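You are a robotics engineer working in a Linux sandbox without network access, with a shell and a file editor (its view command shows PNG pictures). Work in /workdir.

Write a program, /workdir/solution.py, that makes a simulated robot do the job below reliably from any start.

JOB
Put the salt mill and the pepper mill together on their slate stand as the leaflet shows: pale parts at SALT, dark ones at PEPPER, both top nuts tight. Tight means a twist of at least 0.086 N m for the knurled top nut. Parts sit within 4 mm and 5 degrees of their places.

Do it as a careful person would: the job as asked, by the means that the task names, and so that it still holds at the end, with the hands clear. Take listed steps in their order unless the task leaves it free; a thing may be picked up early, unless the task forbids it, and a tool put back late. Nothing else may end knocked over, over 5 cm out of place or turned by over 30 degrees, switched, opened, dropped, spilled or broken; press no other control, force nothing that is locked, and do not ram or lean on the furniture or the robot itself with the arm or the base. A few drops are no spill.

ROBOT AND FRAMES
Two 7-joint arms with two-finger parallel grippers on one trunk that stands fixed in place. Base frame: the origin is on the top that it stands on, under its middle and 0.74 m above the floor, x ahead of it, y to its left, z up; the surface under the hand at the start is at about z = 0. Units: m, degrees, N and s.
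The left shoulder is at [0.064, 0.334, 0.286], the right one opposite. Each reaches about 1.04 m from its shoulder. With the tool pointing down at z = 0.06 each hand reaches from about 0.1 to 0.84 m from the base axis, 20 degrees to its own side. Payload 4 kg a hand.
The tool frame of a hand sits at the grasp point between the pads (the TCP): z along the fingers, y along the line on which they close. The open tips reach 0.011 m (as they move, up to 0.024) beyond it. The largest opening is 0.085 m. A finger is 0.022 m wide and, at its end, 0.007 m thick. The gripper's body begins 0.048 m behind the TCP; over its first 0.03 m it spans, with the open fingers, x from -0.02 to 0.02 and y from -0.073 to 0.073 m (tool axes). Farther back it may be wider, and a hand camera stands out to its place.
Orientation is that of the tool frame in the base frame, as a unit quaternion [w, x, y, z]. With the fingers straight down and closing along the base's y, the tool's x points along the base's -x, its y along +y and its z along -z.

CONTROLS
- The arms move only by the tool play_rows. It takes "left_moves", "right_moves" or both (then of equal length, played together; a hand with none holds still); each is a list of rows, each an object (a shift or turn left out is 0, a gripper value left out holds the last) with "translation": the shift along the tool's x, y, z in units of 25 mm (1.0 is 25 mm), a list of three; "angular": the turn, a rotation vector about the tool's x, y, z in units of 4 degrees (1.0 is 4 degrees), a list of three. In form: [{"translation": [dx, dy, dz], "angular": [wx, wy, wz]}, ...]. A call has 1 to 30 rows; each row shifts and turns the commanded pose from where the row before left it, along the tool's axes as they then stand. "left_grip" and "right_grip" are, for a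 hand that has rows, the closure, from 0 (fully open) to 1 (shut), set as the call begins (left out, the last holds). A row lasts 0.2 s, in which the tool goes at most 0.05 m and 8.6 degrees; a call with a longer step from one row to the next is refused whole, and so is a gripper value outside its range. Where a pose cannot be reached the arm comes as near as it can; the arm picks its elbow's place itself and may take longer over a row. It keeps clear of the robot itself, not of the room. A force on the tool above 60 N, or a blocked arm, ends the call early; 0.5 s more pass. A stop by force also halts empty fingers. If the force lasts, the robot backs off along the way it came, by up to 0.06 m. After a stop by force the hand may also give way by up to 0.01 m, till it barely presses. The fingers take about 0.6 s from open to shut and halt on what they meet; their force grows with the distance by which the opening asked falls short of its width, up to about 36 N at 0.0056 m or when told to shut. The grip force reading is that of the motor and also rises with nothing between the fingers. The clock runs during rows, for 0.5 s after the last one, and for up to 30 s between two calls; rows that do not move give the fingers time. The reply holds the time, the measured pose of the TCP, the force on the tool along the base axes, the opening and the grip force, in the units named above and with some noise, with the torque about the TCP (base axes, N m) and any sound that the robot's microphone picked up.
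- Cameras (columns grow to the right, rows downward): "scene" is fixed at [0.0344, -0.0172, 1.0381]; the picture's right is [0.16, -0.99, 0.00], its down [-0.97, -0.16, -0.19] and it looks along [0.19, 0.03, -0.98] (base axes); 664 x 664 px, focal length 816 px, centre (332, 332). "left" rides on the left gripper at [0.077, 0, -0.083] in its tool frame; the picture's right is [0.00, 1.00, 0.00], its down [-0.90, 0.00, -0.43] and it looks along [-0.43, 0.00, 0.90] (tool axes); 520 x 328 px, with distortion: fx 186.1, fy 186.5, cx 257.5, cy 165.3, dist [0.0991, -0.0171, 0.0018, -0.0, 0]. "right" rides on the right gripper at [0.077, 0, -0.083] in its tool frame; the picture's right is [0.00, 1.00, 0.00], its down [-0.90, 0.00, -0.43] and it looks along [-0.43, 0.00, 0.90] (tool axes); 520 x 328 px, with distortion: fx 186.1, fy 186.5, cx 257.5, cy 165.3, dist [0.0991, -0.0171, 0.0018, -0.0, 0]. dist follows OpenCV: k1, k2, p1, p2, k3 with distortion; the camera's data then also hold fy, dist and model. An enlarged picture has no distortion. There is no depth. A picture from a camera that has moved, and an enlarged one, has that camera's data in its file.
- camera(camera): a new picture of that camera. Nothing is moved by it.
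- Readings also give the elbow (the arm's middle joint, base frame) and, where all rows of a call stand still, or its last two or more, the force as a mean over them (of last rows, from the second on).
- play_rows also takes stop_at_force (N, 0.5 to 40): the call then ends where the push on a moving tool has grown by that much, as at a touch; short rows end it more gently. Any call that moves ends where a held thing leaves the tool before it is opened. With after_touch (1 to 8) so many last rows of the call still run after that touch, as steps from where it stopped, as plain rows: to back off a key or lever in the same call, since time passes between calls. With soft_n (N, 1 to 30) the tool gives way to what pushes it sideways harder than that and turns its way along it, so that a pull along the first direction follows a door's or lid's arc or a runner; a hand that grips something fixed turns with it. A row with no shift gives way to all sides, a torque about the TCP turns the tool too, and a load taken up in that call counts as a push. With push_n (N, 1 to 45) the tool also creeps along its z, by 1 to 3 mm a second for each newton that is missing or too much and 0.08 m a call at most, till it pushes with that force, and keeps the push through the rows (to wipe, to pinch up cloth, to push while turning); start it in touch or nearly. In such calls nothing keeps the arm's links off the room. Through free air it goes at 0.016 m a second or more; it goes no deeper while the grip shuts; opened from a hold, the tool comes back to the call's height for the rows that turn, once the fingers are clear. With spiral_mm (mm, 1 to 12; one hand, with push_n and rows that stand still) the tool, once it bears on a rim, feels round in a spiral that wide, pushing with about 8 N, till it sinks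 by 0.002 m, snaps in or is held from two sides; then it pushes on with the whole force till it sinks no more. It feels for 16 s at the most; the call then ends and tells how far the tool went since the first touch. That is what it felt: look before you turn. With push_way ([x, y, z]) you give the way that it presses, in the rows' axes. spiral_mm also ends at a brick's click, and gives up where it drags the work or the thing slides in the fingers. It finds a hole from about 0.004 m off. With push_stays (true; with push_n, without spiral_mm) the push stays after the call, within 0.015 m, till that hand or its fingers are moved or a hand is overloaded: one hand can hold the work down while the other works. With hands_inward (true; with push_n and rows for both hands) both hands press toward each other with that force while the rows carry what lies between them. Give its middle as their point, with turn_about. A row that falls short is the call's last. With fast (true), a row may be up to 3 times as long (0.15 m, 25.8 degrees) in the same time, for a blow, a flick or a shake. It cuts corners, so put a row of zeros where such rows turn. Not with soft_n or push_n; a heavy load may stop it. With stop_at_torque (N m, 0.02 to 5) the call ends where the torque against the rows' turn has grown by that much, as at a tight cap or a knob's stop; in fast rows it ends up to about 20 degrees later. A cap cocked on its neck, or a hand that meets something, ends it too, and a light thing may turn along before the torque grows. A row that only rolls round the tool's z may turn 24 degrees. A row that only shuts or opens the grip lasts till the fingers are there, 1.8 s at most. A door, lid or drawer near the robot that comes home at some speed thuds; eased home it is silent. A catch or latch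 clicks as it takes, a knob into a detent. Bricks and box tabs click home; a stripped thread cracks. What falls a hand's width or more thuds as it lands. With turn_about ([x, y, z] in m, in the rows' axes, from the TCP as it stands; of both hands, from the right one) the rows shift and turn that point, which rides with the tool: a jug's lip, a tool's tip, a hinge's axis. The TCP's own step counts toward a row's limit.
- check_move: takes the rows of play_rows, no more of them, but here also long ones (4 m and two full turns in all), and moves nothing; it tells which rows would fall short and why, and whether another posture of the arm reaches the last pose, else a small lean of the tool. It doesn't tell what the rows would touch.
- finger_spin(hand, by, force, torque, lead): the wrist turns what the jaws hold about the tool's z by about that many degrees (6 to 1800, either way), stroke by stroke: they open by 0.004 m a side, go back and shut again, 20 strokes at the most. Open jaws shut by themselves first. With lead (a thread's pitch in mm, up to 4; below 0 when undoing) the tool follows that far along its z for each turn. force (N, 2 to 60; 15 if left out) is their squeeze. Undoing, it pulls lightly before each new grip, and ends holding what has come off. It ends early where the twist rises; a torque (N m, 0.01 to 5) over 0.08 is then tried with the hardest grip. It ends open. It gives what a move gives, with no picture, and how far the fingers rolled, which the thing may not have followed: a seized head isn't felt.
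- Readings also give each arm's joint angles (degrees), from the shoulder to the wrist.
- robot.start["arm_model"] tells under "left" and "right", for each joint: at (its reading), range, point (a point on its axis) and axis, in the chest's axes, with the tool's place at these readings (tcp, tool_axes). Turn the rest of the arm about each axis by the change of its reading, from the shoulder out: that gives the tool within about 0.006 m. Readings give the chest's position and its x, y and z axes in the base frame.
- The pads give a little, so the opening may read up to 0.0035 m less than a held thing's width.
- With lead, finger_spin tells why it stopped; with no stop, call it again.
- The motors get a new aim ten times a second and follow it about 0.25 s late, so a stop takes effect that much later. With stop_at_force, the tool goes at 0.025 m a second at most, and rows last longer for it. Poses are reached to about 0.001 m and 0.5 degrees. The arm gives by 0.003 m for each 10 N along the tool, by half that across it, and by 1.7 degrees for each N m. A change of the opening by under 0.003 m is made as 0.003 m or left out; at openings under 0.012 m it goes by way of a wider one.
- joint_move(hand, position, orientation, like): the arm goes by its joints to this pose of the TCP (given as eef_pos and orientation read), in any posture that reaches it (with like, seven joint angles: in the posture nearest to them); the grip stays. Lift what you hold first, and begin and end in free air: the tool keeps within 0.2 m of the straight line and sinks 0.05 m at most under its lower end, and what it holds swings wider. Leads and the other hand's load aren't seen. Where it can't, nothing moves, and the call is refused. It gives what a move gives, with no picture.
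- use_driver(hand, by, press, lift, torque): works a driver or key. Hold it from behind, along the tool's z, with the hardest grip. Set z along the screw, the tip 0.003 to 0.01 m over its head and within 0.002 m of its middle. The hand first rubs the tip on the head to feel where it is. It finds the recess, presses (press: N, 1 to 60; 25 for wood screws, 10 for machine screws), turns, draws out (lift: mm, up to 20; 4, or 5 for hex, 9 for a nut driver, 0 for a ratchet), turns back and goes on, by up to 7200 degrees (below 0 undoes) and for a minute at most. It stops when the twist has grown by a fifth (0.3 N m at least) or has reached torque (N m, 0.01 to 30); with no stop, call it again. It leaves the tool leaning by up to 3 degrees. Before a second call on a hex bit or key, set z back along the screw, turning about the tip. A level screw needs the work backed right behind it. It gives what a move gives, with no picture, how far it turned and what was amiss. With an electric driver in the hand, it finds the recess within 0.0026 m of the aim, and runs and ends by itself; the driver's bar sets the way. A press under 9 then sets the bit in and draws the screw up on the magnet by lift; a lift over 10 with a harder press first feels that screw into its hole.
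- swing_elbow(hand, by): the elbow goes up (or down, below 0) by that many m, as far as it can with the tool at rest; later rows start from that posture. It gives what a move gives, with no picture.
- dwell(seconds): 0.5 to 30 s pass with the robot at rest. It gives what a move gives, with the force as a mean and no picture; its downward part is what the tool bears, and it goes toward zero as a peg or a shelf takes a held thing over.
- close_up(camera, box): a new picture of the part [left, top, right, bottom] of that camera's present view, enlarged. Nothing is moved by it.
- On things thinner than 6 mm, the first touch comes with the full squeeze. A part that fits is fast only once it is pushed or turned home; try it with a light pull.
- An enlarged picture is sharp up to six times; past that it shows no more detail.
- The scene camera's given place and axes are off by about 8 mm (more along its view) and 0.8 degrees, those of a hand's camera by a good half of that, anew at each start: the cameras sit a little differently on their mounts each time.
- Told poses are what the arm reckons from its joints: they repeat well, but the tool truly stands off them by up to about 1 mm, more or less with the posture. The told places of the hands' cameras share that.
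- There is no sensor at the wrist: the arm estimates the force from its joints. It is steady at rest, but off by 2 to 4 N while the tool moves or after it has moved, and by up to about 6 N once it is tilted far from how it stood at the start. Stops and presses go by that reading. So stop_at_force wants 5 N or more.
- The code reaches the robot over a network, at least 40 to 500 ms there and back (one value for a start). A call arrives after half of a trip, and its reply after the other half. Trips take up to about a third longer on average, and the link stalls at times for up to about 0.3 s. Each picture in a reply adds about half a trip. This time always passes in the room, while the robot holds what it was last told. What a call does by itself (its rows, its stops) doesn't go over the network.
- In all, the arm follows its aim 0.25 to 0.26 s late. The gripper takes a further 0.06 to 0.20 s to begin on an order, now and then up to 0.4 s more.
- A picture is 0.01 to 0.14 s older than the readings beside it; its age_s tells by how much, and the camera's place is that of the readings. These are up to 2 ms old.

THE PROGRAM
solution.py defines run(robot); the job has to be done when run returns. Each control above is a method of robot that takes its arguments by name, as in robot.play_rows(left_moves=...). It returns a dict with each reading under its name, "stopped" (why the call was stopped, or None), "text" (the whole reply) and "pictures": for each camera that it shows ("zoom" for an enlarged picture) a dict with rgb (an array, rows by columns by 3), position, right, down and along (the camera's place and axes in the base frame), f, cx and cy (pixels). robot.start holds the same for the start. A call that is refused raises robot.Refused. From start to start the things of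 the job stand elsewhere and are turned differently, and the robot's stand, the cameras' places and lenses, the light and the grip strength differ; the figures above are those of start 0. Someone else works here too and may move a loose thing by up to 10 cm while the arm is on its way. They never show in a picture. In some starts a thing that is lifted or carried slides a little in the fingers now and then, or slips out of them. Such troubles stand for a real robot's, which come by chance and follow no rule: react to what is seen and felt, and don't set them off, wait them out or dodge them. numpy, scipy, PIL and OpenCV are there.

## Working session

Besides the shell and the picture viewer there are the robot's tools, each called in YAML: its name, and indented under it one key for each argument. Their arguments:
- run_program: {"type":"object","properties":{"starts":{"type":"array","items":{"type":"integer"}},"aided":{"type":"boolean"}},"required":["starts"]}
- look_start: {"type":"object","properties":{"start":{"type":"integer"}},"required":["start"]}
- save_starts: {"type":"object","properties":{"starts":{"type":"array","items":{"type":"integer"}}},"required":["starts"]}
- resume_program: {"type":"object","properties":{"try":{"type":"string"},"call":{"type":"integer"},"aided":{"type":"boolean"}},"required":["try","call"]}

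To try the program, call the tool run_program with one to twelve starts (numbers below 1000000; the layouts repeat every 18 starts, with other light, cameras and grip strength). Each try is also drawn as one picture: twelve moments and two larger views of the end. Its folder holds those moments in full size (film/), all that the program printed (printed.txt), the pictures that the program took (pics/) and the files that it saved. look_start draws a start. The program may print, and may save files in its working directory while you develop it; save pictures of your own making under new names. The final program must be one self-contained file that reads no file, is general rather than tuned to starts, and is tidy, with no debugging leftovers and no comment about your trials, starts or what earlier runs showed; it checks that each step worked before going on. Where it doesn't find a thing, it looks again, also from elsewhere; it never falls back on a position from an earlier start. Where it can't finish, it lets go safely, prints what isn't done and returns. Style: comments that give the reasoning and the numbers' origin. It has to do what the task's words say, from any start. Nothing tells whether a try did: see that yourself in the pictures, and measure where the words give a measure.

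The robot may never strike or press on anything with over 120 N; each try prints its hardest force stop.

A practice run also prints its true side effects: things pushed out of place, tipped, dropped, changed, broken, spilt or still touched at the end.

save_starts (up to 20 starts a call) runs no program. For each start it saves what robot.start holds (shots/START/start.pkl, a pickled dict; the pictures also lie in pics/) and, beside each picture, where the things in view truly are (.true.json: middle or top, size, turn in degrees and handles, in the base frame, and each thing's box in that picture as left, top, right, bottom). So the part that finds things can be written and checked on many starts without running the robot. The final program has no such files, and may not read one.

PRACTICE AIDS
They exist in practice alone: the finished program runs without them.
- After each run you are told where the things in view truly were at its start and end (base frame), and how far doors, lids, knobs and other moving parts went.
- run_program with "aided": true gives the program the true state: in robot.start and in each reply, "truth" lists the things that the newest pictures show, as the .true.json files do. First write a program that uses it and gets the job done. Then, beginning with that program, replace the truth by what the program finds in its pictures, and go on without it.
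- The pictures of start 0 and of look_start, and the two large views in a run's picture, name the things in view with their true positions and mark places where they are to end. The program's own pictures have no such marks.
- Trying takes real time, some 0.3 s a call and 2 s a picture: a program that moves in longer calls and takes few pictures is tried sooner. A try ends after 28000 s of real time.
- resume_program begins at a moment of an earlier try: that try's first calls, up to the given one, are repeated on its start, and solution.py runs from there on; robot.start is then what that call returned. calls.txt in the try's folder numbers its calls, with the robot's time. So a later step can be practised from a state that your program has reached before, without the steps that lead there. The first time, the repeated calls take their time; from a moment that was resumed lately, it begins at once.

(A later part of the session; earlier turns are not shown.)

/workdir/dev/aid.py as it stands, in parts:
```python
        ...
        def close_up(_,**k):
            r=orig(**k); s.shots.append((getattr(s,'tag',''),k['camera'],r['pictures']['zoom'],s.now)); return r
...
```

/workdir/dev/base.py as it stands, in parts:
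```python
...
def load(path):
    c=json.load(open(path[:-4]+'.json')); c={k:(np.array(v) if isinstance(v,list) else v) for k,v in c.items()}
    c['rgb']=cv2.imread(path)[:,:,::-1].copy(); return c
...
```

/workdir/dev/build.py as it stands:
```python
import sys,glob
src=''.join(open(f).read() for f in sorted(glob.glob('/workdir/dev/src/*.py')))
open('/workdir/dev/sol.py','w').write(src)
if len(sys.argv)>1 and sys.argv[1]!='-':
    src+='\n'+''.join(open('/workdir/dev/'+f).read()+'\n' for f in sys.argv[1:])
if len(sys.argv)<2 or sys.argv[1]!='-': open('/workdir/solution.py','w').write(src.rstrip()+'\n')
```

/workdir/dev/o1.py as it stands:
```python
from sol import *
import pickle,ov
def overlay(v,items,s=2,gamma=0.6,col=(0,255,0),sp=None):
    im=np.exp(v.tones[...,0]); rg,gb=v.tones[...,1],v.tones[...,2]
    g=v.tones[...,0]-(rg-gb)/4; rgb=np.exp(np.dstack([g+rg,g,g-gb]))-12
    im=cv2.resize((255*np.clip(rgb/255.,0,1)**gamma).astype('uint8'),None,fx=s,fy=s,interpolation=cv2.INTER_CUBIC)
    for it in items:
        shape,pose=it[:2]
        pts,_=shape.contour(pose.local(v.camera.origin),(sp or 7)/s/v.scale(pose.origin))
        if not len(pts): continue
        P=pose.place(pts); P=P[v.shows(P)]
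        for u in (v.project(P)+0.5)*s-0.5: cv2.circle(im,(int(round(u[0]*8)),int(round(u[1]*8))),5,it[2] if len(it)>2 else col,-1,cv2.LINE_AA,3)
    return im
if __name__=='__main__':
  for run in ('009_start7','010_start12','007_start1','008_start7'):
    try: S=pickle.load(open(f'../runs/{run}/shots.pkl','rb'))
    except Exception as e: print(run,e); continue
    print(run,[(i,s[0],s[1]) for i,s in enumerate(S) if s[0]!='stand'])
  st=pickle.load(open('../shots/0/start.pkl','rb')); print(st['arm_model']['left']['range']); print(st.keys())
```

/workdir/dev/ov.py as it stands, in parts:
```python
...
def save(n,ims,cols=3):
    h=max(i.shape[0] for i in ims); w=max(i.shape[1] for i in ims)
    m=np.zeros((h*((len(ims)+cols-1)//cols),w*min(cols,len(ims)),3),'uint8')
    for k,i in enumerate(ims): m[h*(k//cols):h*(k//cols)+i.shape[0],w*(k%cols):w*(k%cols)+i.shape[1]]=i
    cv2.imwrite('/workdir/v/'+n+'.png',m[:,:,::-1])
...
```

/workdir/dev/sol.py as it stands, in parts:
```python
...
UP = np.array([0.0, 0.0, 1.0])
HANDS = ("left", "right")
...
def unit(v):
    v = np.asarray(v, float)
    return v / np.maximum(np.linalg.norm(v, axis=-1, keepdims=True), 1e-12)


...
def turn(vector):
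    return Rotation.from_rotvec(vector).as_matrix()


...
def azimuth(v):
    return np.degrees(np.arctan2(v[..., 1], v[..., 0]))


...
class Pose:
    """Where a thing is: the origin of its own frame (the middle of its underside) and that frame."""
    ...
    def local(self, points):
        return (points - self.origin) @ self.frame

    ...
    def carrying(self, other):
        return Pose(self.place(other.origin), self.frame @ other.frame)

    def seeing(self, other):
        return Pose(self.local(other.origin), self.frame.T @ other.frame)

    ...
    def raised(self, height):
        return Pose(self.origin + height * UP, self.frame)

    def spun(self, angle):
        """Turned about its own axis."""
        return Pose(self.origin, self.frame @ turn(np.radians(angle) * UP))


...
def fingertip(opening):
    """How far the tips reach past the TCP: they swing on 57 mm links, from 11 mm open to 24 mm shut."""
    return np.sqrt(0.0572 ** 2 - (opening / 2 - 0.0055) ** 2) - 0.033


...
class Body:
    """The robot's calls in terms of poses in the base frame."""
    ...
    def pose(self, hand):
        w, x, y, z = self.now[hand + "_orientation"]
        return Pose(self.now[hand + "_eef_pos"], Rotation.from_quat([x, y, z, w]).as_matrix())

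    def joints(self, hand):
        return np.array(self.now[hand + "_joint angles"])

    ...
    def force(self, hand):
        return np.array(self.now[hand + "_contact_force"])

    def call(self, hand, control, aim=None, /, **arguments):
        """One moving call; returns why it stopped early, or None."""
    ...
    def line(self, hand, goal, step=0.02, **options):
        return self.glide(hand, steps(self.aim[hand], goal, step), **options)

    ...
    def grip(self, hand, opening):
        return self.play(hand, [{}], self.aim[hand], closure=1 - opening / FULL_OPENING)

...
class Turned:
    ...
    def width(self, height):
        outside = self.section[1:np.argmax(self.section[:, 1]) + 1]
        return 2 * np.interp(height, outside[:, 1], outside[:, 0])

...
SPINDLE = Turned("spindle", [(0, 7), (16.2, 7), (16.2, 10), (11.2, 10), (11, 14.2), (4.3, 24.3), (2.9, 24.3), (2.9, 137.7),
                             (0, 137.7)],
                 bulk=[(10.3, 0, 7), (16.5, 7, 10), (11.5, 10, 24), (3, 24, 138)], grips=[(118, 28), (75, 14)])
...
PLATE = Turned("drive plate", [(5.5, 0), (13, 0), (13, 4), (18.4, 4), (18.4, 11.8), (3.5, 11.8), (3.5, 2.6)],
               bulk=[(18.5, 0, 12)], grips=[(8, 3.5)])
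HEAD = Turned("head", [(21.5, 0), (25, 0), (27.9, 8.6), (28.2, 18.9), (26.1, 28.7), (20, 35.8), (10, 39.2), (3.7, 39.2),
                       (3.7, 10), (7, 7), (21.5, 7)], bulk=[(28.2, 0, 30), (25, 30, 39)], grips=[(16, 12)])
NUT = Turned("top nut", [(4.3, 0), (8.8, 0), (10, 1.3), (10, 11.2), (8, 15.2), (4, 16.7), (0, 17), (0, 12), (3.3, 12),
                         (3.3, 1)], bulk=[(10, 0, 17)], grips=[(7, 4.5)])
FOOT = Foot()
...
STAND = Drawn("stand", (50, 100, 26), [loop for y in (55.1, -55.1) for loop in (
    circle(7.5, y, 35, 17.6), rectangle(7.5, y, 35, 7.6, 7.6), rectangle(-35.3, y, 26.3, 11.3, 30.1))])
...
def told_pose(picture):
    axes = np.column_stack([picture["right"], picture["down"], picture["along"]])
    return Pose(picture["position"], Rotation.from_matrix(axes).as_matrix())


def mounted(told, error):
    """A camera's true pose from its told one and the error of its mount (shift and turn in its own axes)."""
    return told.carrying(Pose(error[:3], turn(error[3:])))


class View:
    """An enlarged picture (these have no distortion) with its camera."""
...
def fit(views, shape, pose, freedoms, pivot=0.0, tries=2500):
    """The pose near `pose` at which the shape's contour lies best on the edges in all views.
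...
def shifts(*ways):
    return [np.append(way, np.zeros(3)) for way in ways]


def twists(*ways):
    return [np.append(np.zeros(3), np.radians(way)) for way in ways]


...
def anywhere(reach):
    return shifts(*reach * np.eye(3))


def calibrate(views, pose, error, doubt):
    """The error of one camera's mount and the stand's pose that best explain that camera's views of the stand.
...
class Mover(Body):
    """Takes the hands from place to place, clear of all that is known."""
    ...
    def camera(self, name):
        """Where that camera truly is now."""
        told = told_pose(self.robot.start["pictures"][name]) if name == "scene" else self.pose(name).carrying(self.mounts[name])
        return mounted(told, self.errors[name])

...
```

run_program:
  starts: [9]
  aided: true

```text
start 9: the program ran to its end; ended at 844 s after 258 calls; force stops 0; side effects: none; picture: runs/012_start9/film.png
truly, at the start (base frame, m): mill spindle middle [0.467, -0.094, 0.069], turned 99.0 degrees; salt grinding ring middle [0.111, -0.098, 0.007], turned -134.0 degrees; salt mill barrel middle [0.351, 0.075, 0.046], turned 176.0 degrees; drive plate middle [0.157, 0.09, 0.006], turned 129.0 degrees; salt mill head middle [0.275, -0.246, 0.02], turned -37.0 degrees; mill spindle middle [0.363, -0.152, 0.069], turned 95.0 degrees; pepper grinding ring middle [0.275, 0.222, 0.007], turned 178.0 degrees; pepper mill barrel middle [0.422, -0.262, 0.046], turned -172.0 degrees; drive plate middle [0.084, -0.186, 0.006], turned 170.0 degrees; pepper mill head middle [0.354, 0.283, 0.02], turned 155.0 degrees; knurled top nut middle [0.392, 0.154, 0.009], turned -179.0 degrees; knurled top nut middle [0.421, -0.152, 0.009], turned 115.0 degrees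; spindle block middle [0.373, -0.04, 0.009], turned -90.0 degrees; leaflet middle [0.603, -0.018, 0.133], turned -89.0 degrees; slate mill stand middle [0.248, -0.04, 0.018], turned -90.0 degrees
truly, at the end (base frame, m): mill spindle middle [0.256, 0.015, 0.098], turned 86.0 degrees; salt mill barrel middle [0.255, 0.014, 0.072], turned 94.0 degrees; salt mill head middle [0.256, 0.015, 0.138], turned -42.0 degrees; pepper grinding ring middle [0.204, 0.252, 0.007], turned -168.0 degrees; pepper mill barrel middle [0.254, -0.095, 0.072], turned -141.0 degrees; drive plate middle [0.063, -0.266, 0.006], turned 101.0 degrees; pepper mill head middle [0.257, -0.095, 0.137], turned 155.0 degrees; knurled top nut middle [0.256, 0.015, 0.167], turned 105.0 degrees; knurled top nut middle [0.256, -0.095, 0.167], turned -115.0 degrees; slate mill stand middle [0.248, -0.04, 0.018], turned -90.0 degrees; spindle block middle [0.373, -0.04, 0.009], turned -90.0 degrees; leaflet middle [0.603, -0.018, 0.133], turned -89.0 degrees; star face plate middle [0.348, -0.498, 0.01], turned -54.0 degrees
6 [-0.2  0.6  2.4] [-0.51 -0.08  0.58]
  held [-1.3   1.06  0.34] [-0.3  -0.54 -0.  ] 0.91 0.59
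  down stopped in row 8 (left hand): the force on the tool changed by as much as was asked; the commanded pose now lies on the row's line, as far along as the tool got [0.05 0.19 5.1 ] [-0.5 -1.6  0.5] call 550.8
  spin None [1.35 1.59 2.2 ] clock: 614.1
left_eef_pos: [0.257, 0.0148, 0.188]
left_orientation: [-0.006, 0.819, 0.574, -0.008]
left_contact_force: [-2.7, -0.7, -1.6]
left_mean force: [-2.78, -0.74, -1.47]
left_ft_torque: [-0.14, -0.12, -0.09]
left_opening: 0.0292
left_grip_force: 0.1
left_joint angles: [7.7, 54.3, -93.2, 108.4, 53.9, 81.5, 175.5]
left_elbow: [0.3969, 0.2968, 0.537]
right_eef_pos: [0.3799, -0.4005, 0.3999]
ri
  spin None [ 3.35  0.99 -0.2 ] clock: 684.3
left_eef_pos: [0.259, 0.0142, 0.1856]
left_orientation: [-0.002, 0.823, 0.569, -0.005]
left_contact_force: [0.7, 0.9, 0.2]
left_mean force: [0.69, 0.96, 0.17]
left_ft_torque: [-0.22, 0.24, 0.09]
left_opening: 0.0292
left_grip_force: 0.0
left_joint angles: [7.8, 54.8, -93.5, 108.8, 55.0, 81.6, 175.6]
left_elbow: [0.399, 0.2961, 0.5344]
right_eef_pos: [0.3799, -0.4005, 0.3999]
right_ori
  seated [0.41 0.17 0.08] 1.3 0.84
pick knurled top nut left 0 [0.01 0.  ] [ 0.97 -1.57  0.69] 0.89 1.0
  grip None None 0.02 [-0.1 -0.4  0.7] [0.03 0.17 0.18]
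  held [-0.91 -0.45  0.49] [ 0.15 -0.51 -0.  ] 0.87 0.59
  down stopped in row 8 (left hand): the force on the tool changed by as much as was asked; the commanded pose now lies on the row's line, as far along as the tool got [ 0.42 -0.01  5.3 ] [ 0.   0.6 -0.1] call 710.9
  spin None [1.82 1.19 3.6 ] clock: 770.1
left_eef_pos: [0.2579, -0.0959, 0.189]
left_orientation: [-0.004, 0.737, 0.676, -0.003]
left_contact_force: [-0.2, 1.0, 0.0]
left_mean force: [-0.55, 0.73, -0.31]
left_ft_torque: [-0.47, 0.05, 0.2]
left_opening: 0.0296
left_grip_force: 0.0
left_joint angles: [27.0, 48.0, -70.8, 90.2, 45.8, 75.7, 171.1]
left_elbow: [0.339, 0.1989, 0.572]
right_eef_pos: [0.3799, -0.4005, 0.3999]
right_o
  spin None [1.52 2.49 1.8 ] clock: 840.1
left_eef_pos: [0.2576, -0.0946, 0.1872]
left_orientation: [-0.009, 0.739, 0.674, 0.0]
left_contact_force: [-1.6, -1.2, -1.1]
left_mean force: [-1.68, -1.23, -1.12]
left_ft_torque: [0.07, -0.14, 0.02]
left_opening: 0.0296
left_grip_force: 0.1
left_joint angles: [27.4, 47.8, -69.8, 89.9, 45.1, 75.8, 172.1]
left_elbow: [0.338, 0.197, 0.5731]
right_eef_pos: [0.3799, -0.4005, 0.3999]
right
  seated [0.25 0.74 0.9 ] 0.8 0.87
```

```bash
cd /workdir; cat > dev/pr.sh <<'E'
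grep -vE '^(left|right)_|^ri|^le$' runs/$1*/printed.txt | sed 's/the commanded pose now lies.*tool got//; s/the force on the tool changed by as much as was asked/TOUCH/; s/stopped in row//' | cut -c1-${2:-170}
E
sh dev/pr.sh 012
```

```text
left 8 [-4.35 -0.29 -7.71] [ 0.6   0.04 -0.27] [ 0.56 -2.1   0.69] 0.06
pick mill spindle right 0 [0.12 0.03] [ 0.01 -0.3  -0.62] 0.79 1.0
  grip None None 0.0059 [ 1.4  2.  -1.1] [-0.21 -0.5  -0.02]
  view 60.0 70 0.17
  foot [-2.57 -2.05  2.91] 0.51 9 0.5 0.39
  foot [-0.58 -0.12  3.13] 0.48 47 0.35 0.17
  held [ 0.24  0.18 -0.5 ] [-0.5  -0.22 -0.  ] 0.72 0.92
  socket [0.23 0.13 0.  ] 0.72
  down  11 (right hand): TOUCH;  [-0.02  0.24  0.4 ] [ 2.5  0.6 -0.5] call 153.1
  seated [ 0.33 -0.22  0.12] 0.6 0.68
pick mill spindle right 0 [0.12 0.03] [-0.27  0.23 -0.62] 0.78 1.0
  grip None None 0.0059 [ 0.4  0.2 -1.2] [ 0.07 -0.03  0.18]
  view 45.0 70 0.17
  foot [-1.11 -0.27  2.68] 0.62 70 0.5 0.35
  foot [-0.53  0.05  2.51] 0.63 6 0.53 0.22
  held [-0.36 -0.54  0.32] [ 0.13 -0.32  0.  ] 0.76 0.91
  socket [0.26 0.06 0.  ] 0.72
  down  11 (right hand): TOUCH;  [0.23 0.34 0.5 ] [ 0.2 -0.5  0.3] call 198.1
  seated [ 0.79 -0.43 -1.48] 0.2 0.79
pick salt grinding ring right 40 [0.01 0.01] [-0.65 -0.07 -0.62] 0.93 1.0
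  grip None None 0.0355 [ 3.7 -1.3 -1.8] [-0.65 -0.03  0.16]
  held [ 0.37 -0.06 -2.43] [-0.18  0.8   0.  ] 0.84 0.79
  down None [0.06 0.43 0.7 ] [ 2.7 -2.2  4. ] call 238.6
  seated [-0.31  0.09  1.05] 0.0 0.85
pick pepper grinding ring left 40 [0.01 0.01] [0.51 0.56 0.69] 0.01 1.0
  grip None None 0.0 [1.1 0.8 2.6] [-1.05  0.12  0.14]
  held [2.57 0.22 1.22] [-0.05  2.21  0.  ] 0.12 0.85
  down  8 (left hand): TOUCH;  [ -0.28  -0.55 126.1 ] [0.8 1.1 1.9] call 274.2
  spiral None [  2.32  -0.05 126.1 ] clock: 291.8
  seated [0. 0. 0.] 0.0 0.0
pick salt mill barrel left 0 [0.09 0.01] [-0.43 -0.68  0.69] 0.83 1.0
  grip None None 0.0507 [0.4 0.9 0. ] [-0.17  0.18 -0.25]
  held [0.97 0.06 0.24] [ 0.37  1.03 -0.  ] 0.74 0.8
  down  4 (left hand): TOUCH;  [0.77 0.31 0.4 ] [-0.1 -0.9  0.4] call 328.2
  seated [ 1.92 -1.13 -1.11] 0.8 0.76
pick pepper mill barrel right 20 [0.09 0.01] [-0.62 -0.1  -0.62] 0.7 1.0
  grip None None 0.0511 [ 2.6 -0.5 -1.6] [-0.05  0.07  0.13]
  held [-1.07 -0.08  1.09] [ 0.23  0.87 -0.  ] 0.86 0.79
  down  4 (right hand): TOUCH;  [-1.55  0.25 -0.3 ] [ 1.8 -0.3 -0.1] call 365.4
  seated [-2.1   0.54 -1.85] 0.2 0.79
pick drive plate left 0 [0.01 0.  ] [ 0.3  -0.41  0.69] 0.95 1.0
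  grip None None 0.0355 [-1.2 -0.9  0.6] [ 0.   -0.29 -0.12]
  held [-0.62 -0.28  0.03] [0.07 0.29 0.  ] 0.9 0.74
  down  17 (left hand): TOUCH;  [-0.43  0.18  0.6 ] [0.4 0.  1.5] call 401.0
  seated [-0.02  0.34 -0.18] 0.4 0.82
pick drive plate left 0 [0.01 0.  ] [ 0.65 -0.52  0.69] 0.95 1.0
  grip None None 0.0363 [ 0.1 -0.9  1.5] [-0.45  0.22 -0.02]
  held [-0.1  -0.68 -0.28] [ 0.11 -0.24  0.  ] 0.95 0.75
  down  7 (left hand): TOUCH;  [-0.15 -0.71 53.8 ] [ 0.  -1.4  0.3] call 431.1
  spiral None [-0.35 -3.11 53.8 ] clock: 448.7
  seated [ 3.24  2.62 -2.  ] 0.8 0.28
pick salt mill head right 20 [0.02 0.01] [-0.86 -0.19 -0.62] 0.97 1.0
  grip None None 0.0555 [ 3.2 -1.4 -0.4] [-0.16  0.12  0.2 ]
  held [-0.14  0.14 -0.18] [-0.09  0.14 -0.  ] 0.89 0.79
  down  16 (right hand): TOUCH;  [-0.66  0.76 -1.1 ] [ 2.8 -1.4 -0.2] call 483.6
  seated [-0.51  0.17 -1.22] 0.3 0.88
pick pepper mill head left 0 [0.02 0.01] [-0.41 -0.82  0.69] 0.72 1.0
  grip None None 0.0551 [-1.2 -1.   0.4] [-0.19 -0.08  0.37]
  held [-0.41  0.19 -0.  ] [-0.24  0.51 -0.  ] 0.84 0.87
  down None [-0.46 -0.69 -2.  ] [-1.5  1.   1.7] call 523.2
  seated [-0.18 -0.73 -3.01] 3.2 0.8
pick knurled top nut left 0 [0.01 0.  ] [-0.49 -0.72  0.69] 0.89 1.0
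  grip None None 0.0196 [-0.2  0.6  2.4] [-0.51 -0.08  0.58]
  held [-1.3   1.06  0.34] [-0.3  -0.54 -0.  ] 0.91 0.59
  down  8 (left hand): TOUCH;  [0.05 0.19 5.1 ] [-0.5 -1.6  0.5] call 550.8
  spin None [1.35 1.59 2.2 ] clock: 614.1
  spin None [ 3.35  0.99 -0.2 ] clock: 684.3
  seated [0.41 0.17 0.08] 1.3 0.84
pick knurled top nut left 0 [0.01 0.  ] [ 0.97 -1.57  0.69] 0.89 1.0
  grip None None 0.02 [-0.1 -0.4  0.7] [0.03 0.17 0.18]
  held [-0.91 -0.45  0.49] [ 0.15 -0.51 -0.  ] 0.87 0.59
  down  8 (left hand): TOUCH;  [ 0.42 -0.01  5.3 ] [ 0.   0.6 -0.1] call 710.9
  spin None [1.82 1.19 3.6 ] clock: 770.1
  spin None [1.52 2.49 1.8 ] clock: 840.1
  seated [0.25 0.74 0.9 ] 0.8 0.87
```

View /workdir/runs/012_start9/film.png

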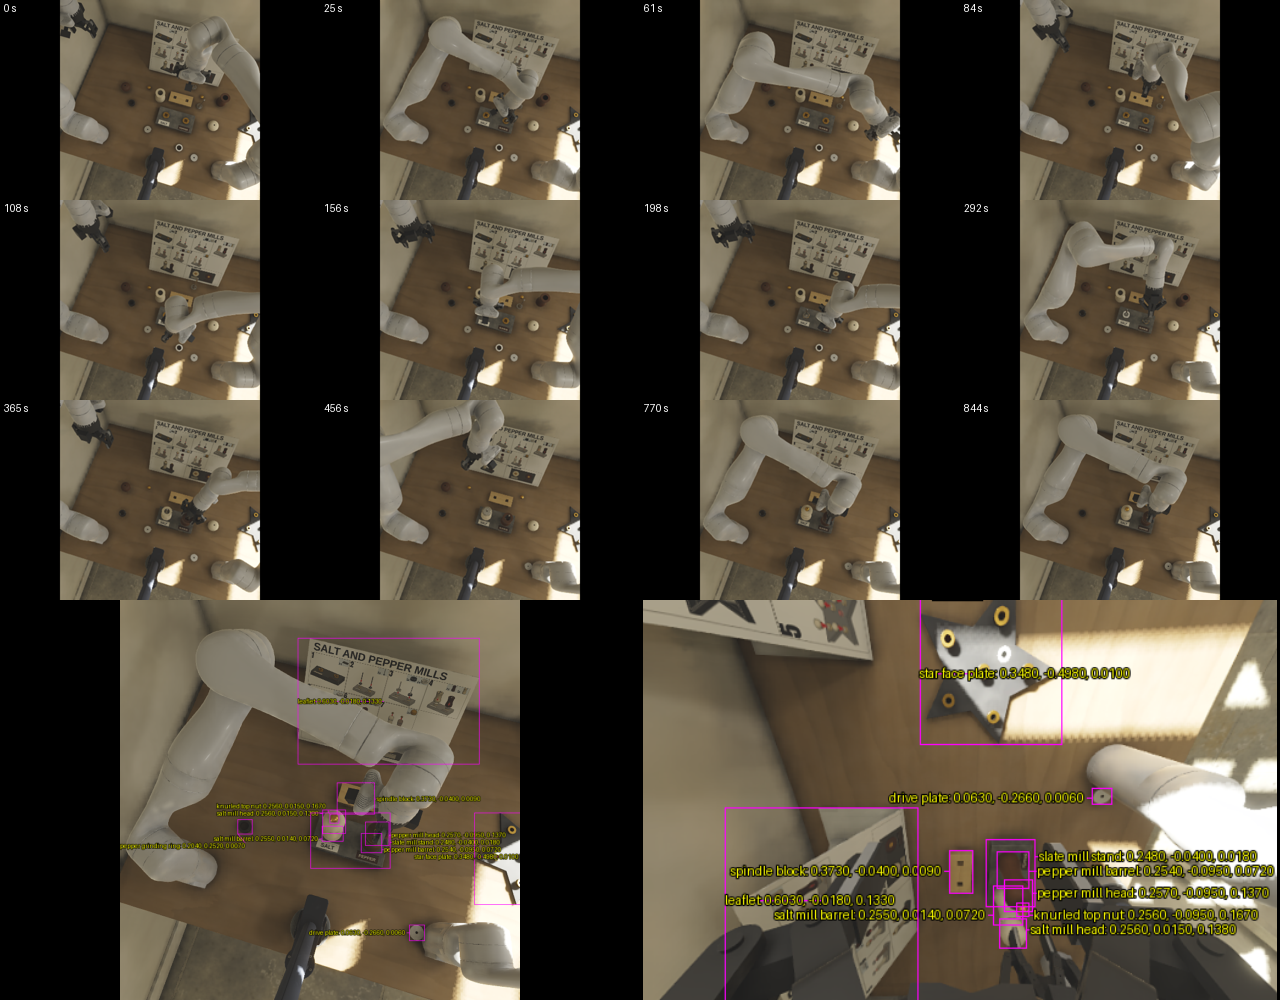

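```bash
cd /workdir/dev; grep -n "finger_spin" ../runs/012_start9/calls.txt; cat > sh.py <<'E'
from o1 import *
import sys,glob
S,err,st=pickle.load(open(glob.glob(f'/workdir/runs/{sys.argv[1]}*/shots.pkl')[0],'rb'))
if len(sys.argv)<3: print([(i,s[0]) for i,s in enumerate(S) if s[0]!='stand'])
else: ov.save('m',[(255*(S[int(i)][2]['rgb']/255)**0.7).astype('uint8') for i in sys.argv[2:]],3)
E
python3 sh.py 012; python3 sh.py 012 16 17 22 23 24 26 42 43 44
```

```text
238:238 614.1 s finger_spin
239:239 684.3 s finger_spin
254:254 770.1 s finger_spin
255:255 840.1 s finger_spin
[(15, 'mill spindle table'), (16, 'foot'), (17, 'foot'), (18, 'mill spindle held'), (19, 'socket'), (20, 'mill spindle seated'), (21, 'mill spindle table'), (22, 'foot'), (23, 'foot'), (24, 'mill spindle held'), (25, 'socket'), (26, 'mill spindle seated'), (27, 'salt grinding ring table'), (28, 'salt grinding ring held'), (29, 'salt grinding ring seated'), (30, 'pepper grinding ring table'), (31, 'pepper grinding ring held'), (32, 'pepper grinding ring seated'), (33, 'salt mill barrel table'), (34, 'salt mill barrel held'), (35, 'salt mill barrel seated'), (36, 'pepper mill barrel table'), (37, 'pepper mill barrel held'), (38, 'pepper mill barrel seated'), (39, 'drive plate table'), (40, 'drive plate held'), (41, 'drive plate seated'), (42, 'drive plate table'), (43, 'drive plate held'), (44, 'drive plate seated'), (45, 'salt mill head table'), (46, 'salt mill head held'), (47, 'salt mill head seated'), (48, 'pepper mill head table'), (49, 'pepper mill head held'), (50, 'pepper mill head seated'), (51, 'knurled top nut table'), (52, 'knurled top nut held'), (53, 'knurled top nut seated'), (54, 'knurled top nut table'), (55, 'knurled top nut held'), (56, 'knurled top nut seated')]
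```

View /workdir/v/m.png

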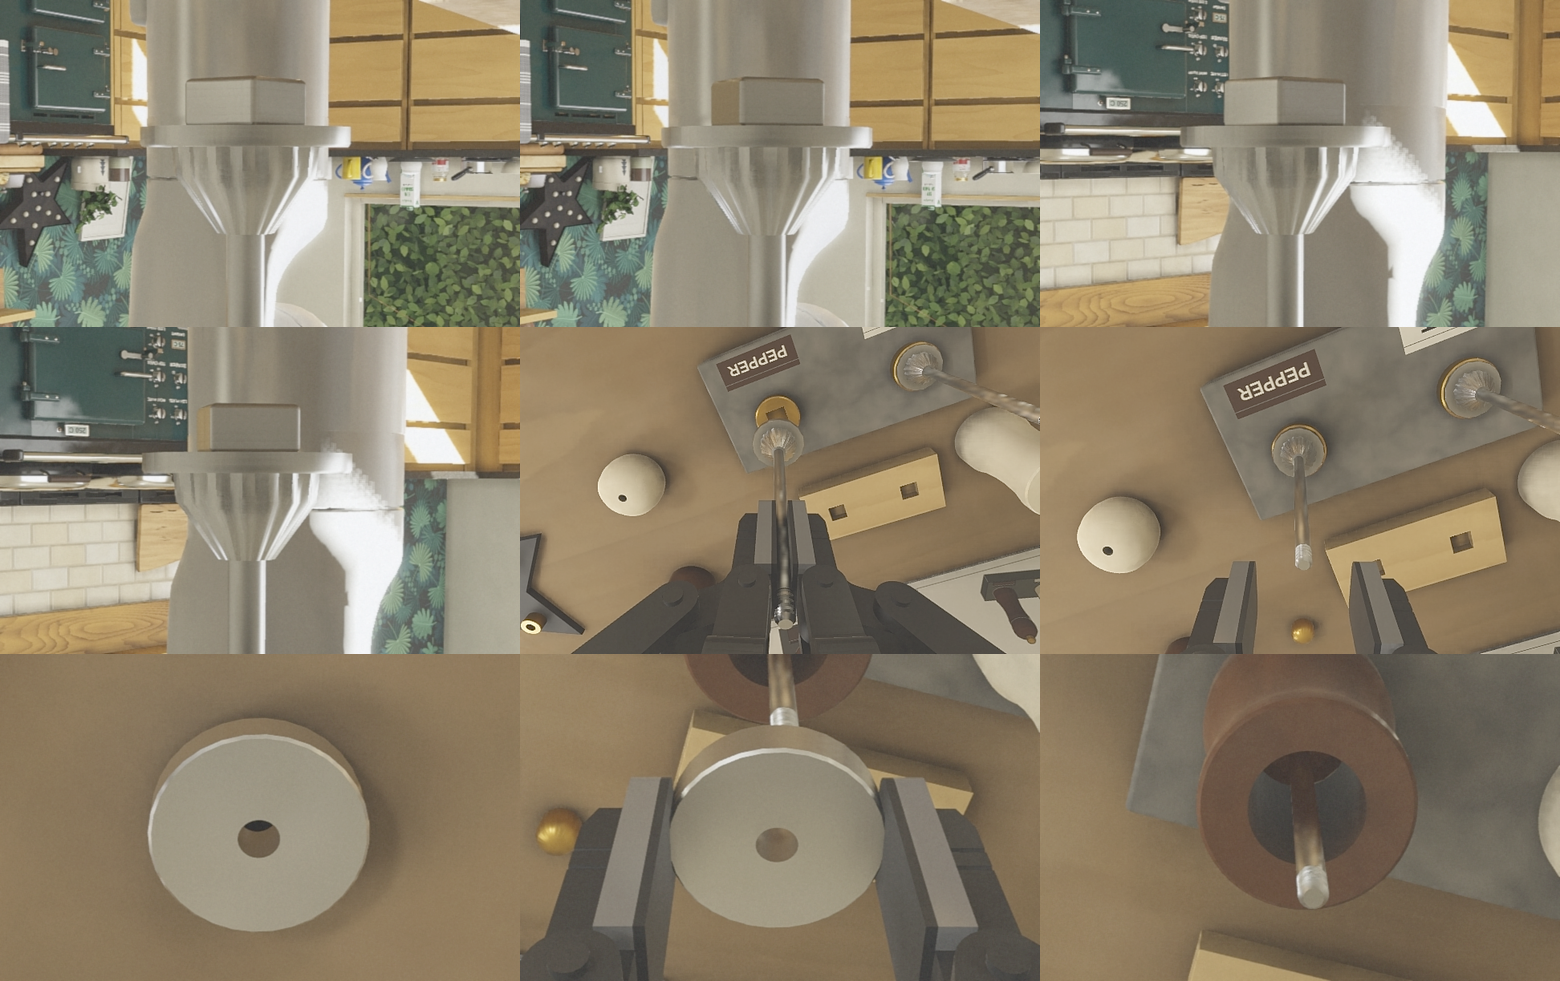

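```bash
cd /workdir/dev; cat > t5.py <<'E'
def run(robot):
    s=Mover(robot) if 'left' in robot.start['pictures'] else None
    s=Body.__new__(Body); s.robot=robot; s.now=robot.start; s.aim={h:s.pose(h) for h in HANDS}; h='left'
    def cam(tag):
        c=robot.close_up(camera=h,box=[200,130,320,206])['pictures']['zoom']; T=s.pose(h)
        print(tag,(T.seeing(told_pose(c)).origin-[0.077,0,-0.083])*1e3,T.origin*1e3,s.force(h))
    cam('first'); s.call(h,'dwell',seconds=1); cam('dwelt')
    for i in range(4):
        st=s.call(h,'finger_spin',hand=h,by=1800,force=15,torque=0.13,lead=1.0)
        print('spin',st,[l for l in s.now['text'].split('\n') if l[:5]not in('left_','right')],s.pose(h).origin*1e3,s.joints(h)[-1],{k:v for k,v in s.now.items() if k[:5]not in('left_','right') and k not in('text','truth')})
    cam('spun'); s.line(h,s.aim[h].raised(0.05)); cam('up'); s.call(h,'dwell',seconds=1); cam('dwelt')
    s.line(h,s.aim[h].spun(-90)); cam('turned'); s.call(h,'dwell',seconds=1); cam('dwelt'); print((s.pose(h).origin-s.aim[h].origin))
E
python3 build.py aid.py t5.py; python3 - <<'E'
from o1 import *
S,err,st=pickle.load(open('/workdir/runs/012_start9/shots.pkl','rb'))
np.set_printoptions(precision=2,suppress=True)
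for n,h,c,now in S[::2]:
    w,x,y,z=now[h+'_orientation']; T=Pose(now[h+'_eef_pos'],Rotation.from_quat([x,y,z,w]).as_matrix()); d=T.seeing(told_pose(c))
    print(n[-14:],h,(d.origin-[0.077,0,-0.083])*1e3,T.frame@(d.origin-[0.077,0,-0.083])*1e3,np.degrees(Rotation.from_matrix(d.frame).as_rotvec()))
E
```

```text
stand left [-0.3  -0.31 -0.4 ] [ 0.3 -0.3  0.4] [-19.83 -20.24  88.91]
stand left [-1.15  0.13 -0.82] [ 0.14 -1.15  0.83] [-20.03 -19.93  88.44]
stand left [ 0.26  0.89 -0.06] [ 0.21 -0.89  0.16] [-20.15 -19.94  88.32]
stand left [ 1.18 -0.88  0.  ] [ 0.88 -1.16  0.21] [-20.29 -19.78  88.46]
stand right [ 0.04 -0.02  0.65] [-0.03 -0.02 -0.65] [-19.93 -20.05  88.54]
stand right [ 0.05 -0.93  0.93] [-0.93  0.05 -0.93] [-20.18 -20.1   88.31]
stand right [-0.71  0.01  0.6 ] [-0.51  0.49 -0.6 ] [-19.93 -19.79  88.37]
stand right [0.24 0.97 0.55] [-0.78  0.58 -0.59] [-19.81 -19.96  88.4 ]
foot left [-0.92  0.71  0.06] [ 0.43 -0.68  0.84] [-20.02 -20.04  88.59]
l spindle held right [0.08 0.31 0.89] [-0.11  0.31 -0.89] [-19.87 -20.06  88.43]
spindle seated right [0.34 0.59 0.29] [-0.39  0.55 -0.29] [-19.86 -20.07  88.29]
foot left [-0.97  0.83  0.4 ] [ 0.09 -1.09  0.77] [-20.01 -19.9   88.53]
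l spindle held right [ 0.46 -0.18  0.65] [-0.49  0.   -0.66] [-19.96 -20.16  88.43]
spindle seated right [0.36 0.4  0.56] [-0.19  0.5  -0.56] [-19.87 -20.18  88.46]
ding ring held right [0.   0.08 0.62] [-0.38  0.13 -0.48] [-19.99 -19.96  88.49]
ing ring table left [-0.52  0.74 -0.87] [ 0.34 -0.67  1.  ] [-20.01 -19.88  88.49]
ng ring seated left [-0.38  1.35 -0.  ] [ 0.07 -1.38  0.26] [-20.01 -20.1   88.45]
ll barrel held left [ 0.82  0.13 -0.98] [ 0.3  -0.78  0.98] [-19.9  -19.89  88.4 ]
l barrel table right [-0.27  0.67  0.74] [-0.83  0.1  -0.61] [-19.91 -19.98  88.48]
 barrel seated right [-0.22 -0.21  0.87] [-0.33  0.44 -0.74] [-20.14 -19.88  88.49]
ive plate held left [ 0.56 -0.3  -0.62] [ 0.3  -0.57  0.62] [-19.86 -19.97  88.41]
ve plate table left [-0.43 -0.78 -0.62] [ 0.62 -0.64  0.62] [-19.8  -20.12  88.33]
e plate seated left [-0.34 -1.18 -0.73] [ 0.62 -1.05  0.73] [-19.99 -20.    88.42]
mill head held right [-0.23  0.    0.77] [-0.42  0.24 -0.65] [-19.97 -19.86  88.49]
ill head table left [ 0.7  -0.78 -0.79] [ 0.93 -0.48  0.79] [-20.02 -19.76  88.37]
ll head seated left [ 0.8  -0.15 -0.17] [ 0.36 -0.73  0.17] [-20.04 -19.89  88.46]
d top nut held left [ 0.61  0.71 -0.94] [ 0.17 -0.92  0.94] [-19.97 -19.8   88.42]
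 top nut table left [-0.77  0.02 -0.96] [ 0.56 -0.53  0.96] [-20.   -20.14  88.42]
top nut seated left [-1.01  0.51 -0.7 ] [ 0.42 -1.07  0.68] [-19.96 -20.08  88.48]
```

resume_program:
  try: "012_start9"
  call: 237
  aided: true

```text
start 9: the program ran to its end; ended at 748 s after 16 calls; force stops 0; side effects: none; picture: runs/013_start9/film.png
truly, at the start (base frame, m): mill spindle middle [0.467, -0.094, 0.069], turned 99.0 degrees; salt grinding ring middle [0.111, -0.098, 0.007], turned -134.0 degrees; salt mill barrel middle [0.351, 0.075, 0.046], turned 176.0 degrees; drive plate middle [0.157, 0.09, 0.006], turned 129.0 degrees; salt mill head middle [0.275, -0.246, 0.02], turned -37.0 degrees; mill spindle middle [0.363, -0.152, 0.069], turned 95.0 degrees; pepper grinding ring middle [0.275, 0.222, 0.007], turned 178.0 degrees; pepper mill barrel middle [0.422, -0.262, 0.046], turned -172.0 degrees; drive plate middle [0.084, -0.186, 0.006], turned 170.0 degrees; pepper mill head middle [0.354, 0.283, 0.02], turned 155.0 degrees; knurled top nut middle [0.392, 0.154, 0.009], turned -179.0 degrees; knurled top nut middle [0.421, -0.152, 0.009], turned 115.0 degrees; spindle block middle [0.373, -0.04, 0.009], turned -90.0 degrees; leaflet middle [0.603, -0.018, 0.133], turned -89.0 degrees; slate mill stand middle [0.248, -0.04, 0.018], turned -90.0 degrees
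truly, at the end (base frame, m): mill spindle middle [0.256, 0.015, 0.098], turned 87.0 degrees; salt mill barrel middle [0.255, 0.014, 0.072], turned 95.0 degrees; salt mill head middle [0.256, 0.015, 0.138], turned -41.0 degrees; pepper grinding ring middle [0.204, 0.252, 0.007], turned -168.0 degrees; pepper mill barrel middle [0.254, -0.095, 0.072], turned -141.0 degrees; drive plate middle [0.063, -0.266, 0.006], turned 101.0 degrees; pepper mill head middle [0.256, -0.098, 0.137], turned 156.0 degrees; knurled top nut middle [0.256, 0.015, 0.166], turned 148.0 degrees; knurled top nut middle [0.421, -0.152, 0.009], turned 115.0 degrees; slate mill stand middle [0.248, -0.04, 0.018], turned -90.0 degrees; spindle block middle [0.373, -0.04, 0.009], turned -90.0 degrees; leaflet middle [0.603, -0.018, 0.133], turned -89.0 degrees; star face plate middle [0.348, -0.498, 0.01], turned -54.0 degrees
first [ 0.24  0.74 -0.59] [255.7  13.3 190.7] [-0.5 -1.6  0.5]
dwelt [ 0.24  0.74 -0.59] [255.7  13.3 190.7] [-0.7 -1.7  0.4]
spin None ['clock: 616.4', 'chest position: [-0.0001, -0.0001, 0.2859]', 'chest axes: [[1.0, 0.0, 0.0], [0.0, 1.0, 0.0], [0.0, 0.0, 1.0]]', 'fingers rolled: 980.0', 'strokes: 6'] [257.2  15.4 187.8] 175.7 {'stopped': None, 'clock': 616.4, 'chest position': [-0.0001, -0.0001, 0.2859], 'chest axes': [[1.0, 0.0, 0.0], [0.0, 1.0, 0.0], [0.0, 0.0, 1.0]], 'fingers rolled': 980.0, 'strokes': 6, 'pictures': {}}
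spin None ['clock: 686.7', 'chest position: [-0.0001, -0.0001, 0.2859]', 'chest axes: [[1.0, 0.0, 0.0], [0.0, 1.0, 0.0], [0.0, 0.0, 1.0]]', 'fingers rolled: 900.0', 'strokes: 6'] [258.4  16.3 185.4] 175.1 {'stopped': None, 'clock': 686.7, 'chest position': [-0.0001, -0.0001, 0.2859], 'chest axes': [[1.0, 0.0, 0.0], [0.0, 1.0, 0.0], [0.0, 0.0, 1.0]], 'fingers rolled': 900.0, 'strokes': 6, 'pictures': {}}
spin the twist at the wrist rose to the torque asked for ['clock: 724.0', 'chest position: [-0.0001, -0.0001, 0.2859]', 'chest axes: [[1.0, 0.0, 0.0], [0.0, 1.0, 0.0], [0.0, 0.0, 1.0]]', 'fingers rolled: 296.0', 'strokes: 4', 'stopped: the twist at the wrist rose to the torque asked for'] [256.5  15.5 185. ] 89.6 {'stopped': 'the twist at the wrist rose to the torque asked for', 'clock': 724.0, 'chest position': [-0.0001, -0.0001, 0.2859], 'chest axes': [[1.0, 0.0, 0.0], [0.0, 1.0, 0.0], [0.0, 0.0, 1.0]], 'fingers rolled': 296.0, 'strokes': 4, 'pictures': {}}
spin the twist at the wrist rose to the torque asked for ['clock: 735.3', 'chest position: [-0.0001, -0.0001, 0.2859]', 'chest axes: [[1.0, 0.0, 0.0], [0.0, 1.0, 0.0], [0.0, 0.0, 1.0]]', 'fingers rolled: 2.0', 'strokes: 2', 'stopped: the twist at the wrist rose to the torque asked for'] [257.2  16.  184.8] 94.8 {'stopped': 'the twist at the wrist rose to the torque asked for', 'clock': 735.3, 'chest position': [-0.0001, -0.0001, 0.2859], 'chest axes': [[1.0, 0.0, 0.0], [0.0, 1.0, 0.0], [0.0, 0.0, 1.0]], 'fingers rolled': 2.0, 'strokes': 2, 'pictures': {}}
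spun [-0.45 -0.93 -0.52] [257.2  16.  184.8] [ 0.3  0.1 -2.2]
up [-0.58 -1.21 -0.02] [256.4  15.9 235.6] [ 0.3 -2.7 -2.5]
dwelt [-0.66 -1.   -0.22] [256.3  15.7 235.3] [ 0.2 -2.6 -2.2]
turned [ 0.78 -0.21 -0.27] [256.5  15.6 235.2] [-0.1 -0.5 -0.5]
dwelt [ 0.89 -0.34 -0.17] [256.6  15.7 235.2] [-0.1 -0.4 -0.3]
[0. 0. 0.]
```

```bash
cd /workdir/dev; cat > t5.py <<'E'
def run(robot):
    s=Body.__new__(Body); s.robot=robot; s.now=robot.start; s.aim={h:s.pose(h) for h in HANDS}; h='left'
    def yaw():
        r=robot.close_up(camera=h,box=[200,130,320,206]); return [(t['name'][-7:],t['yaw']) for t in r['truth'] if t['centre'][1]>0 and t['centre'][2]>0.08 and t['centre'][0]<.3]
    def extra(): return [l for l in s.now['text'].split('\n') if l[:5]not in('left_','right','chest','clock')]
    for tq in (0.13,0.2,0.3,0.45):
        for i in range(4):
            st=s.call(h,'finger_spin',hand=h,by=1800,force=15,torque=tq,lead=1.0)
            if st: break
        print('spin',tq,extra(),yaw())
        if tq<0.25:
            s.grip(h,0); s.call(h,'dwell',seconds=1); out=[s.now['left_ft_torque'][2]]
            for k in range(5):
                s.line(h,s.aim[h].spun(1.0),rest=3); out.append((s.now['left_ft_torque'][2],yaw()[-1][1]))
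            print(out); s.grip(h,0.03)
E
python3 build.py aid.py t5.py
```

```text
(no output)
```

resume_program:
  try: "012_start9"
  call: 239
  aided: true

```text
start 9: the program ran to its end; ended at 795 s after 34 calls; force stops 0; side effects: none; picture: runs/014_start9/film.png
truly, at the start (base frame, m): mill spindle middle [0.467, -0.094, 0.069], turned 99.0 degrees; salt grinding ring middle [0.111, -0.098, 0.007], turned -134.0 degrees; salt mill barrel middle [0.351, 0.075, 0.046], turned 176.0 degrees; drive plate middle [0.157, 0.09, 0.006], turned 129.0 degrees; salt mill head middle [0.275, -0.246, 0.02], turned -37.0 degrees; mill spindle middle [0.363, -0.152, 0.069], turned 95.0 degrees; pepper grinding ring middle [0.275, 0.222, 0.007], turned 178.0 degrees; pepper mill barrel middle [0.422, -0.262, 0.046], turned -172.0 degrees; drive plate middle [0.084, -0.186, 0.006], turned 170.0 degrees; pepper mill head middle [0.354, 0.283, 0.02], turned 155.0 degrees; knurled top nut middle [0.392, 0.154, 0.009], turned -179.0 degrees; knurled top nut middle [0.421, -0.152, 0.009], turned 115.0 degrees; spindle block middle [0.373, -0.04, 0.009], turned -90.0 degrees; leaflet middle [0.603, -0.018, 0.133], turned -89.0 degrees; slate mill stand middle [0.248, -0.04, 0.018], turned -90.0 degrees
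truly, at the end (base frame, m): mill spindle middle [0.256, 0.015, 0.098], turned 85.0 degrees; salt mill barrel middle [0.255, 0.015, 0.072], turned 92.0 degrees; salt mill head middle [0.257, 0.015, 0.138], turned -45.0 degrees; mill spindle middle [0.256, -0.096, 0.098], turned 90.0 degrees; pepper grinding ring middle [0.204, 0.252, 0.007], turned -168.0 degrees; pepper mill barrel middle [0.254, -0.095, 0.072], turned -141.0 degrees; drive plate middle [0.063, -0.266, 0.006], turned 101.0 degrees; pepper mill head middle [0.256, -0.098, 0.137], turned 156.0 degrees; knurled top nut middle [0.256, 0.015, 0.166], turned 137.0 degrees; knurled top nut middle [0.421, -0.152, 0.009], turned 115.0 degrees; slate mill stand middle [0.248, -0.04, 0.018], turned -90.0 degrees; spindle block middle [0.373, -0.04, 0.009], turned -90.0 degrees; leaflet middle [0.603, -0.018, 0.133], turned -89.0 degrees; star face plate middle [0.348, -0.498, 0.01], turned -54.0 degrees
spin 0.13 ['fingers rolled: 296.0', 'strokes: 4', 'stopped: the twist at the wrist rose to the torque asked for'] [('spindle', 87.0), ('ll head', -40.0), ('top nut', 155.0)]
[0.01, (0.08, 154.0), (0.02, 153.0), (0.13, 152.0), (0.15, 152.0), (0.27, 150.0)]
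spin 0.2 ['fingers rolled: 2.0', 'strokes: 2', 'stopped: the twist at the wrist rose to the torque asked for'] [('spindle', 87.0), ('ll head', -41.0), ('top nut', 149.0)]
[0.02, (-0.02, 148.0), (0.06, 147.0), (0.29, 146.0), (0.26, 145.0), (0.32, 144.0)]
spin 0.3 ['fingers rolled: 21.0', 'strokes: 2', 'stopped: the twist at the wrist rose to the torque asked for'] [('spindle', 85.0), ('ll head', -44.0), ('top nut', 141.0)]
spin 0.45 ['fingers rolled: 36.0', 'strokes: 2', 'stopped: the twist at the wrist rose to the torque asked for'] [('spindle', 85.0), ('ll head', -45.0), ('top nut', 137.0)]
```

```bash
cd /workdir/dev; python3 build.py -; cat > /tmp/d.py <<'E'
import sys; sys.path.insert(0,'/workdir/dev')
from o1 import *
np.set_printoptions(precision=2,suppress=True,linewidth=170)
S,err,st=pickle.load(open('/workdir/runs/012_start9/shots.pkl','rb'))
def tool(now,h):
    w,x,y,z=now[h+'_orientation']; return Pose(now[h+'_eef_pos'],Rotation.from_quat([x,y,z,w]).as_matrix())
for mode in 'abc':
  for h in HANDS:
    L=[s for s in S if s[1]==h]; M=tool(L[0][3],h).seeing(told_pose(L[0][2]))
    def mk(s,e=np.zeros(6)):
        v=View(s[2]); T=tool(s[3],h)
        if mode=='b': v.told=Pose(T.origin+v.told.frame@M.frame.T@M.origin,v.told.frame)
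        if mode=='c': v.told=T.carrying(M)
        v.camera=mounted(v.told,e); return v
    vs=[mk(s) for s in L if s[0]=='stand']; e,P,n=calibrate(vs,Pose([.248,-.04,0]),np.zeros(6),.02)
    r=np.array([fit([v],STAND,P,anywhere(.003)+twists(UP))[0].origin-P.origin for v in vs])*1e3
    H=[]
    for s in L:
        if s[0] in('drive plate held','knurled top nut held','salt mill head held','pepper mill head held'):
            sh={'plate':PLATE,'nut':NUT,'head':HEAD}[s[0].split()[-2]]; T=tool(s[3],h); g=sh.grips[0]
            if T.frame[2,2]>-.99: continue
            Q=Pose(T.origin-UP*(fingertip(sh.width(g[0]))+g[0]-g[1]))
            p,m,_=fit([mk(s,e)],sh,Q,anywhere(.003)+twists([1,0,0],[0,1,0])); H.append((T.seeing(p).origin-T.seeing(Q).origin)*1e3)
    print(mode,h,(P.origin-[.248,-.04,0])*1e3,'rms',r.std(0),'held',*H)
E
python3 /tmp/d.py
```

```text
a left [ 0.55 -2.1   0.7 ] rms [0.28 0.32 0.47] held [-1.1  -0.25  0.09] [-0.43 -0.67 -0.34] [-0.46  0.17  0.3 ] [-0.88  1.01  0.96] [-0.74 -0.58  0.34]
a right [ 0.1  -0.48 -0.61] rms [0.14 0.25 0.3 ] held
b left [ 0.26 -1.12 -0.68] rms [0.17 0.41 0.56] held [-1.65  0.31  1.35] [-0.25  0.28  1.25] [-1.36  0.43  1.54] [-1.51  0.28  2.46] [0.4 0.1 2. ]
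b right [ 0.61 -0.5  -0.94] rms [0.28 0.33 0.39] held
c left [ 0.29 -0.87 -1.17] rms [0.4  0.47 0.61] held [-2.26  0.21  2.14] [-0.84  0.2   2.07] [-2.    0.28  2.36] [-2.11  0.11  3.2 ] [-0.13  0.    2.75]
c right [ 0.49 -0.1  -0.29] rms [0.32 0.24 0.21] held
```

```bash
cd /workdir/dev; cat > /tmp/d.py <<'E'
import sys; sys.path.insert(0,'/workdir/dev')
from o1 import *
import ov
np.set_printoptions(precision=2,suppress=True,linewidth=170)
S,err,st=pickle.load(open('/workdir/runs/012_start9/shots.pkl','rb'))
def tool(now,h):
    w,x,y,z=now[h+'_orientation']; return Pose(now[h+'_eef_pos'],Rotation.from_quat([x,y,z,w]).as_matrix())
ims=[]
for k,yaw,ids in((15,99,(16,17)),(21,95,(22,23))):
    T0=tool(S[k][3],'right'); hold=T0.seeing(Pose(T0.origin-UP*(0.09+fingertip(0.0058)),turn(np.radians(yaw)*UP)))
    for i in ids:
        v=View(S[i][2],err['left']); Q=tool(S[i][3],'right').carrying(hold); a=unit(Q.origin-v.camera.origin); b=unit(np.cross(a,UP))
        p,m,_=fit([v],SPINDLE,Q,shifts(a*.001,b*.004,UP*.004)); print((p.origin-Q.origin)*1e3,m,(azimuth(p.local(v.camera.origin))%90).round(1))
        ims.append(overlay(v,[(SPINDLE,p),(FOOT,p,(255,0,0))],s=3,sp=9)[150:620,380:1180])
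        print([round(fit([v],FOOT,p.spun(t),shifts(b*.0004,UP*.0004),tries=100)[1],2) for t in range(-45,45,5)])
ov.save('m',ims,2)
E
python3 /tmp/d.py | sed 's/np.float64//g'
```

```text
[-0.64  0.39  3.  ] 0.43710715612022355 51.8
[(0.29), (0.51), (0.29), (0.36), (0.59), (0.65), (0.7), (0.66), (0.62), (0.62), (0.73), (0.61), (0.62), (0.6), (0.6), (0.6), (0.61), (0.6)]
[-0.64  0.21  3.13] 0.48063639410424436 21.7
[(0.57), (0.48), (0.39), (0.45), (0.47), (0.48), (0.49), (0.58), (0.63), (0.71), (0.68), (0.67), (0.41), (0.49), (0.26), (0.32), (0.69), (0.63)]
[-0.47  0.31  2.42] 0.5808257980524718 40.8
[(0.29), (0.49), (0.61), (0.7), (0.81), (0.84), (0.79), (0.74), (0.6), (0.66), (0.78), (0.77), (0.81), (0.71), (0.71), (0.69), (0.29), (0.5)]
[-0.49  0.33  2.42] 0.5751651679279919 11.2
[(0.54), (0.54), (0.56), (0.55), (0.56), (0.58), (0.57), (0.5), (0.64), (0.93), (0.78), (0.74), (0.54), (0.69), (0.61), (0.67), (0.54), (0.55)]
```

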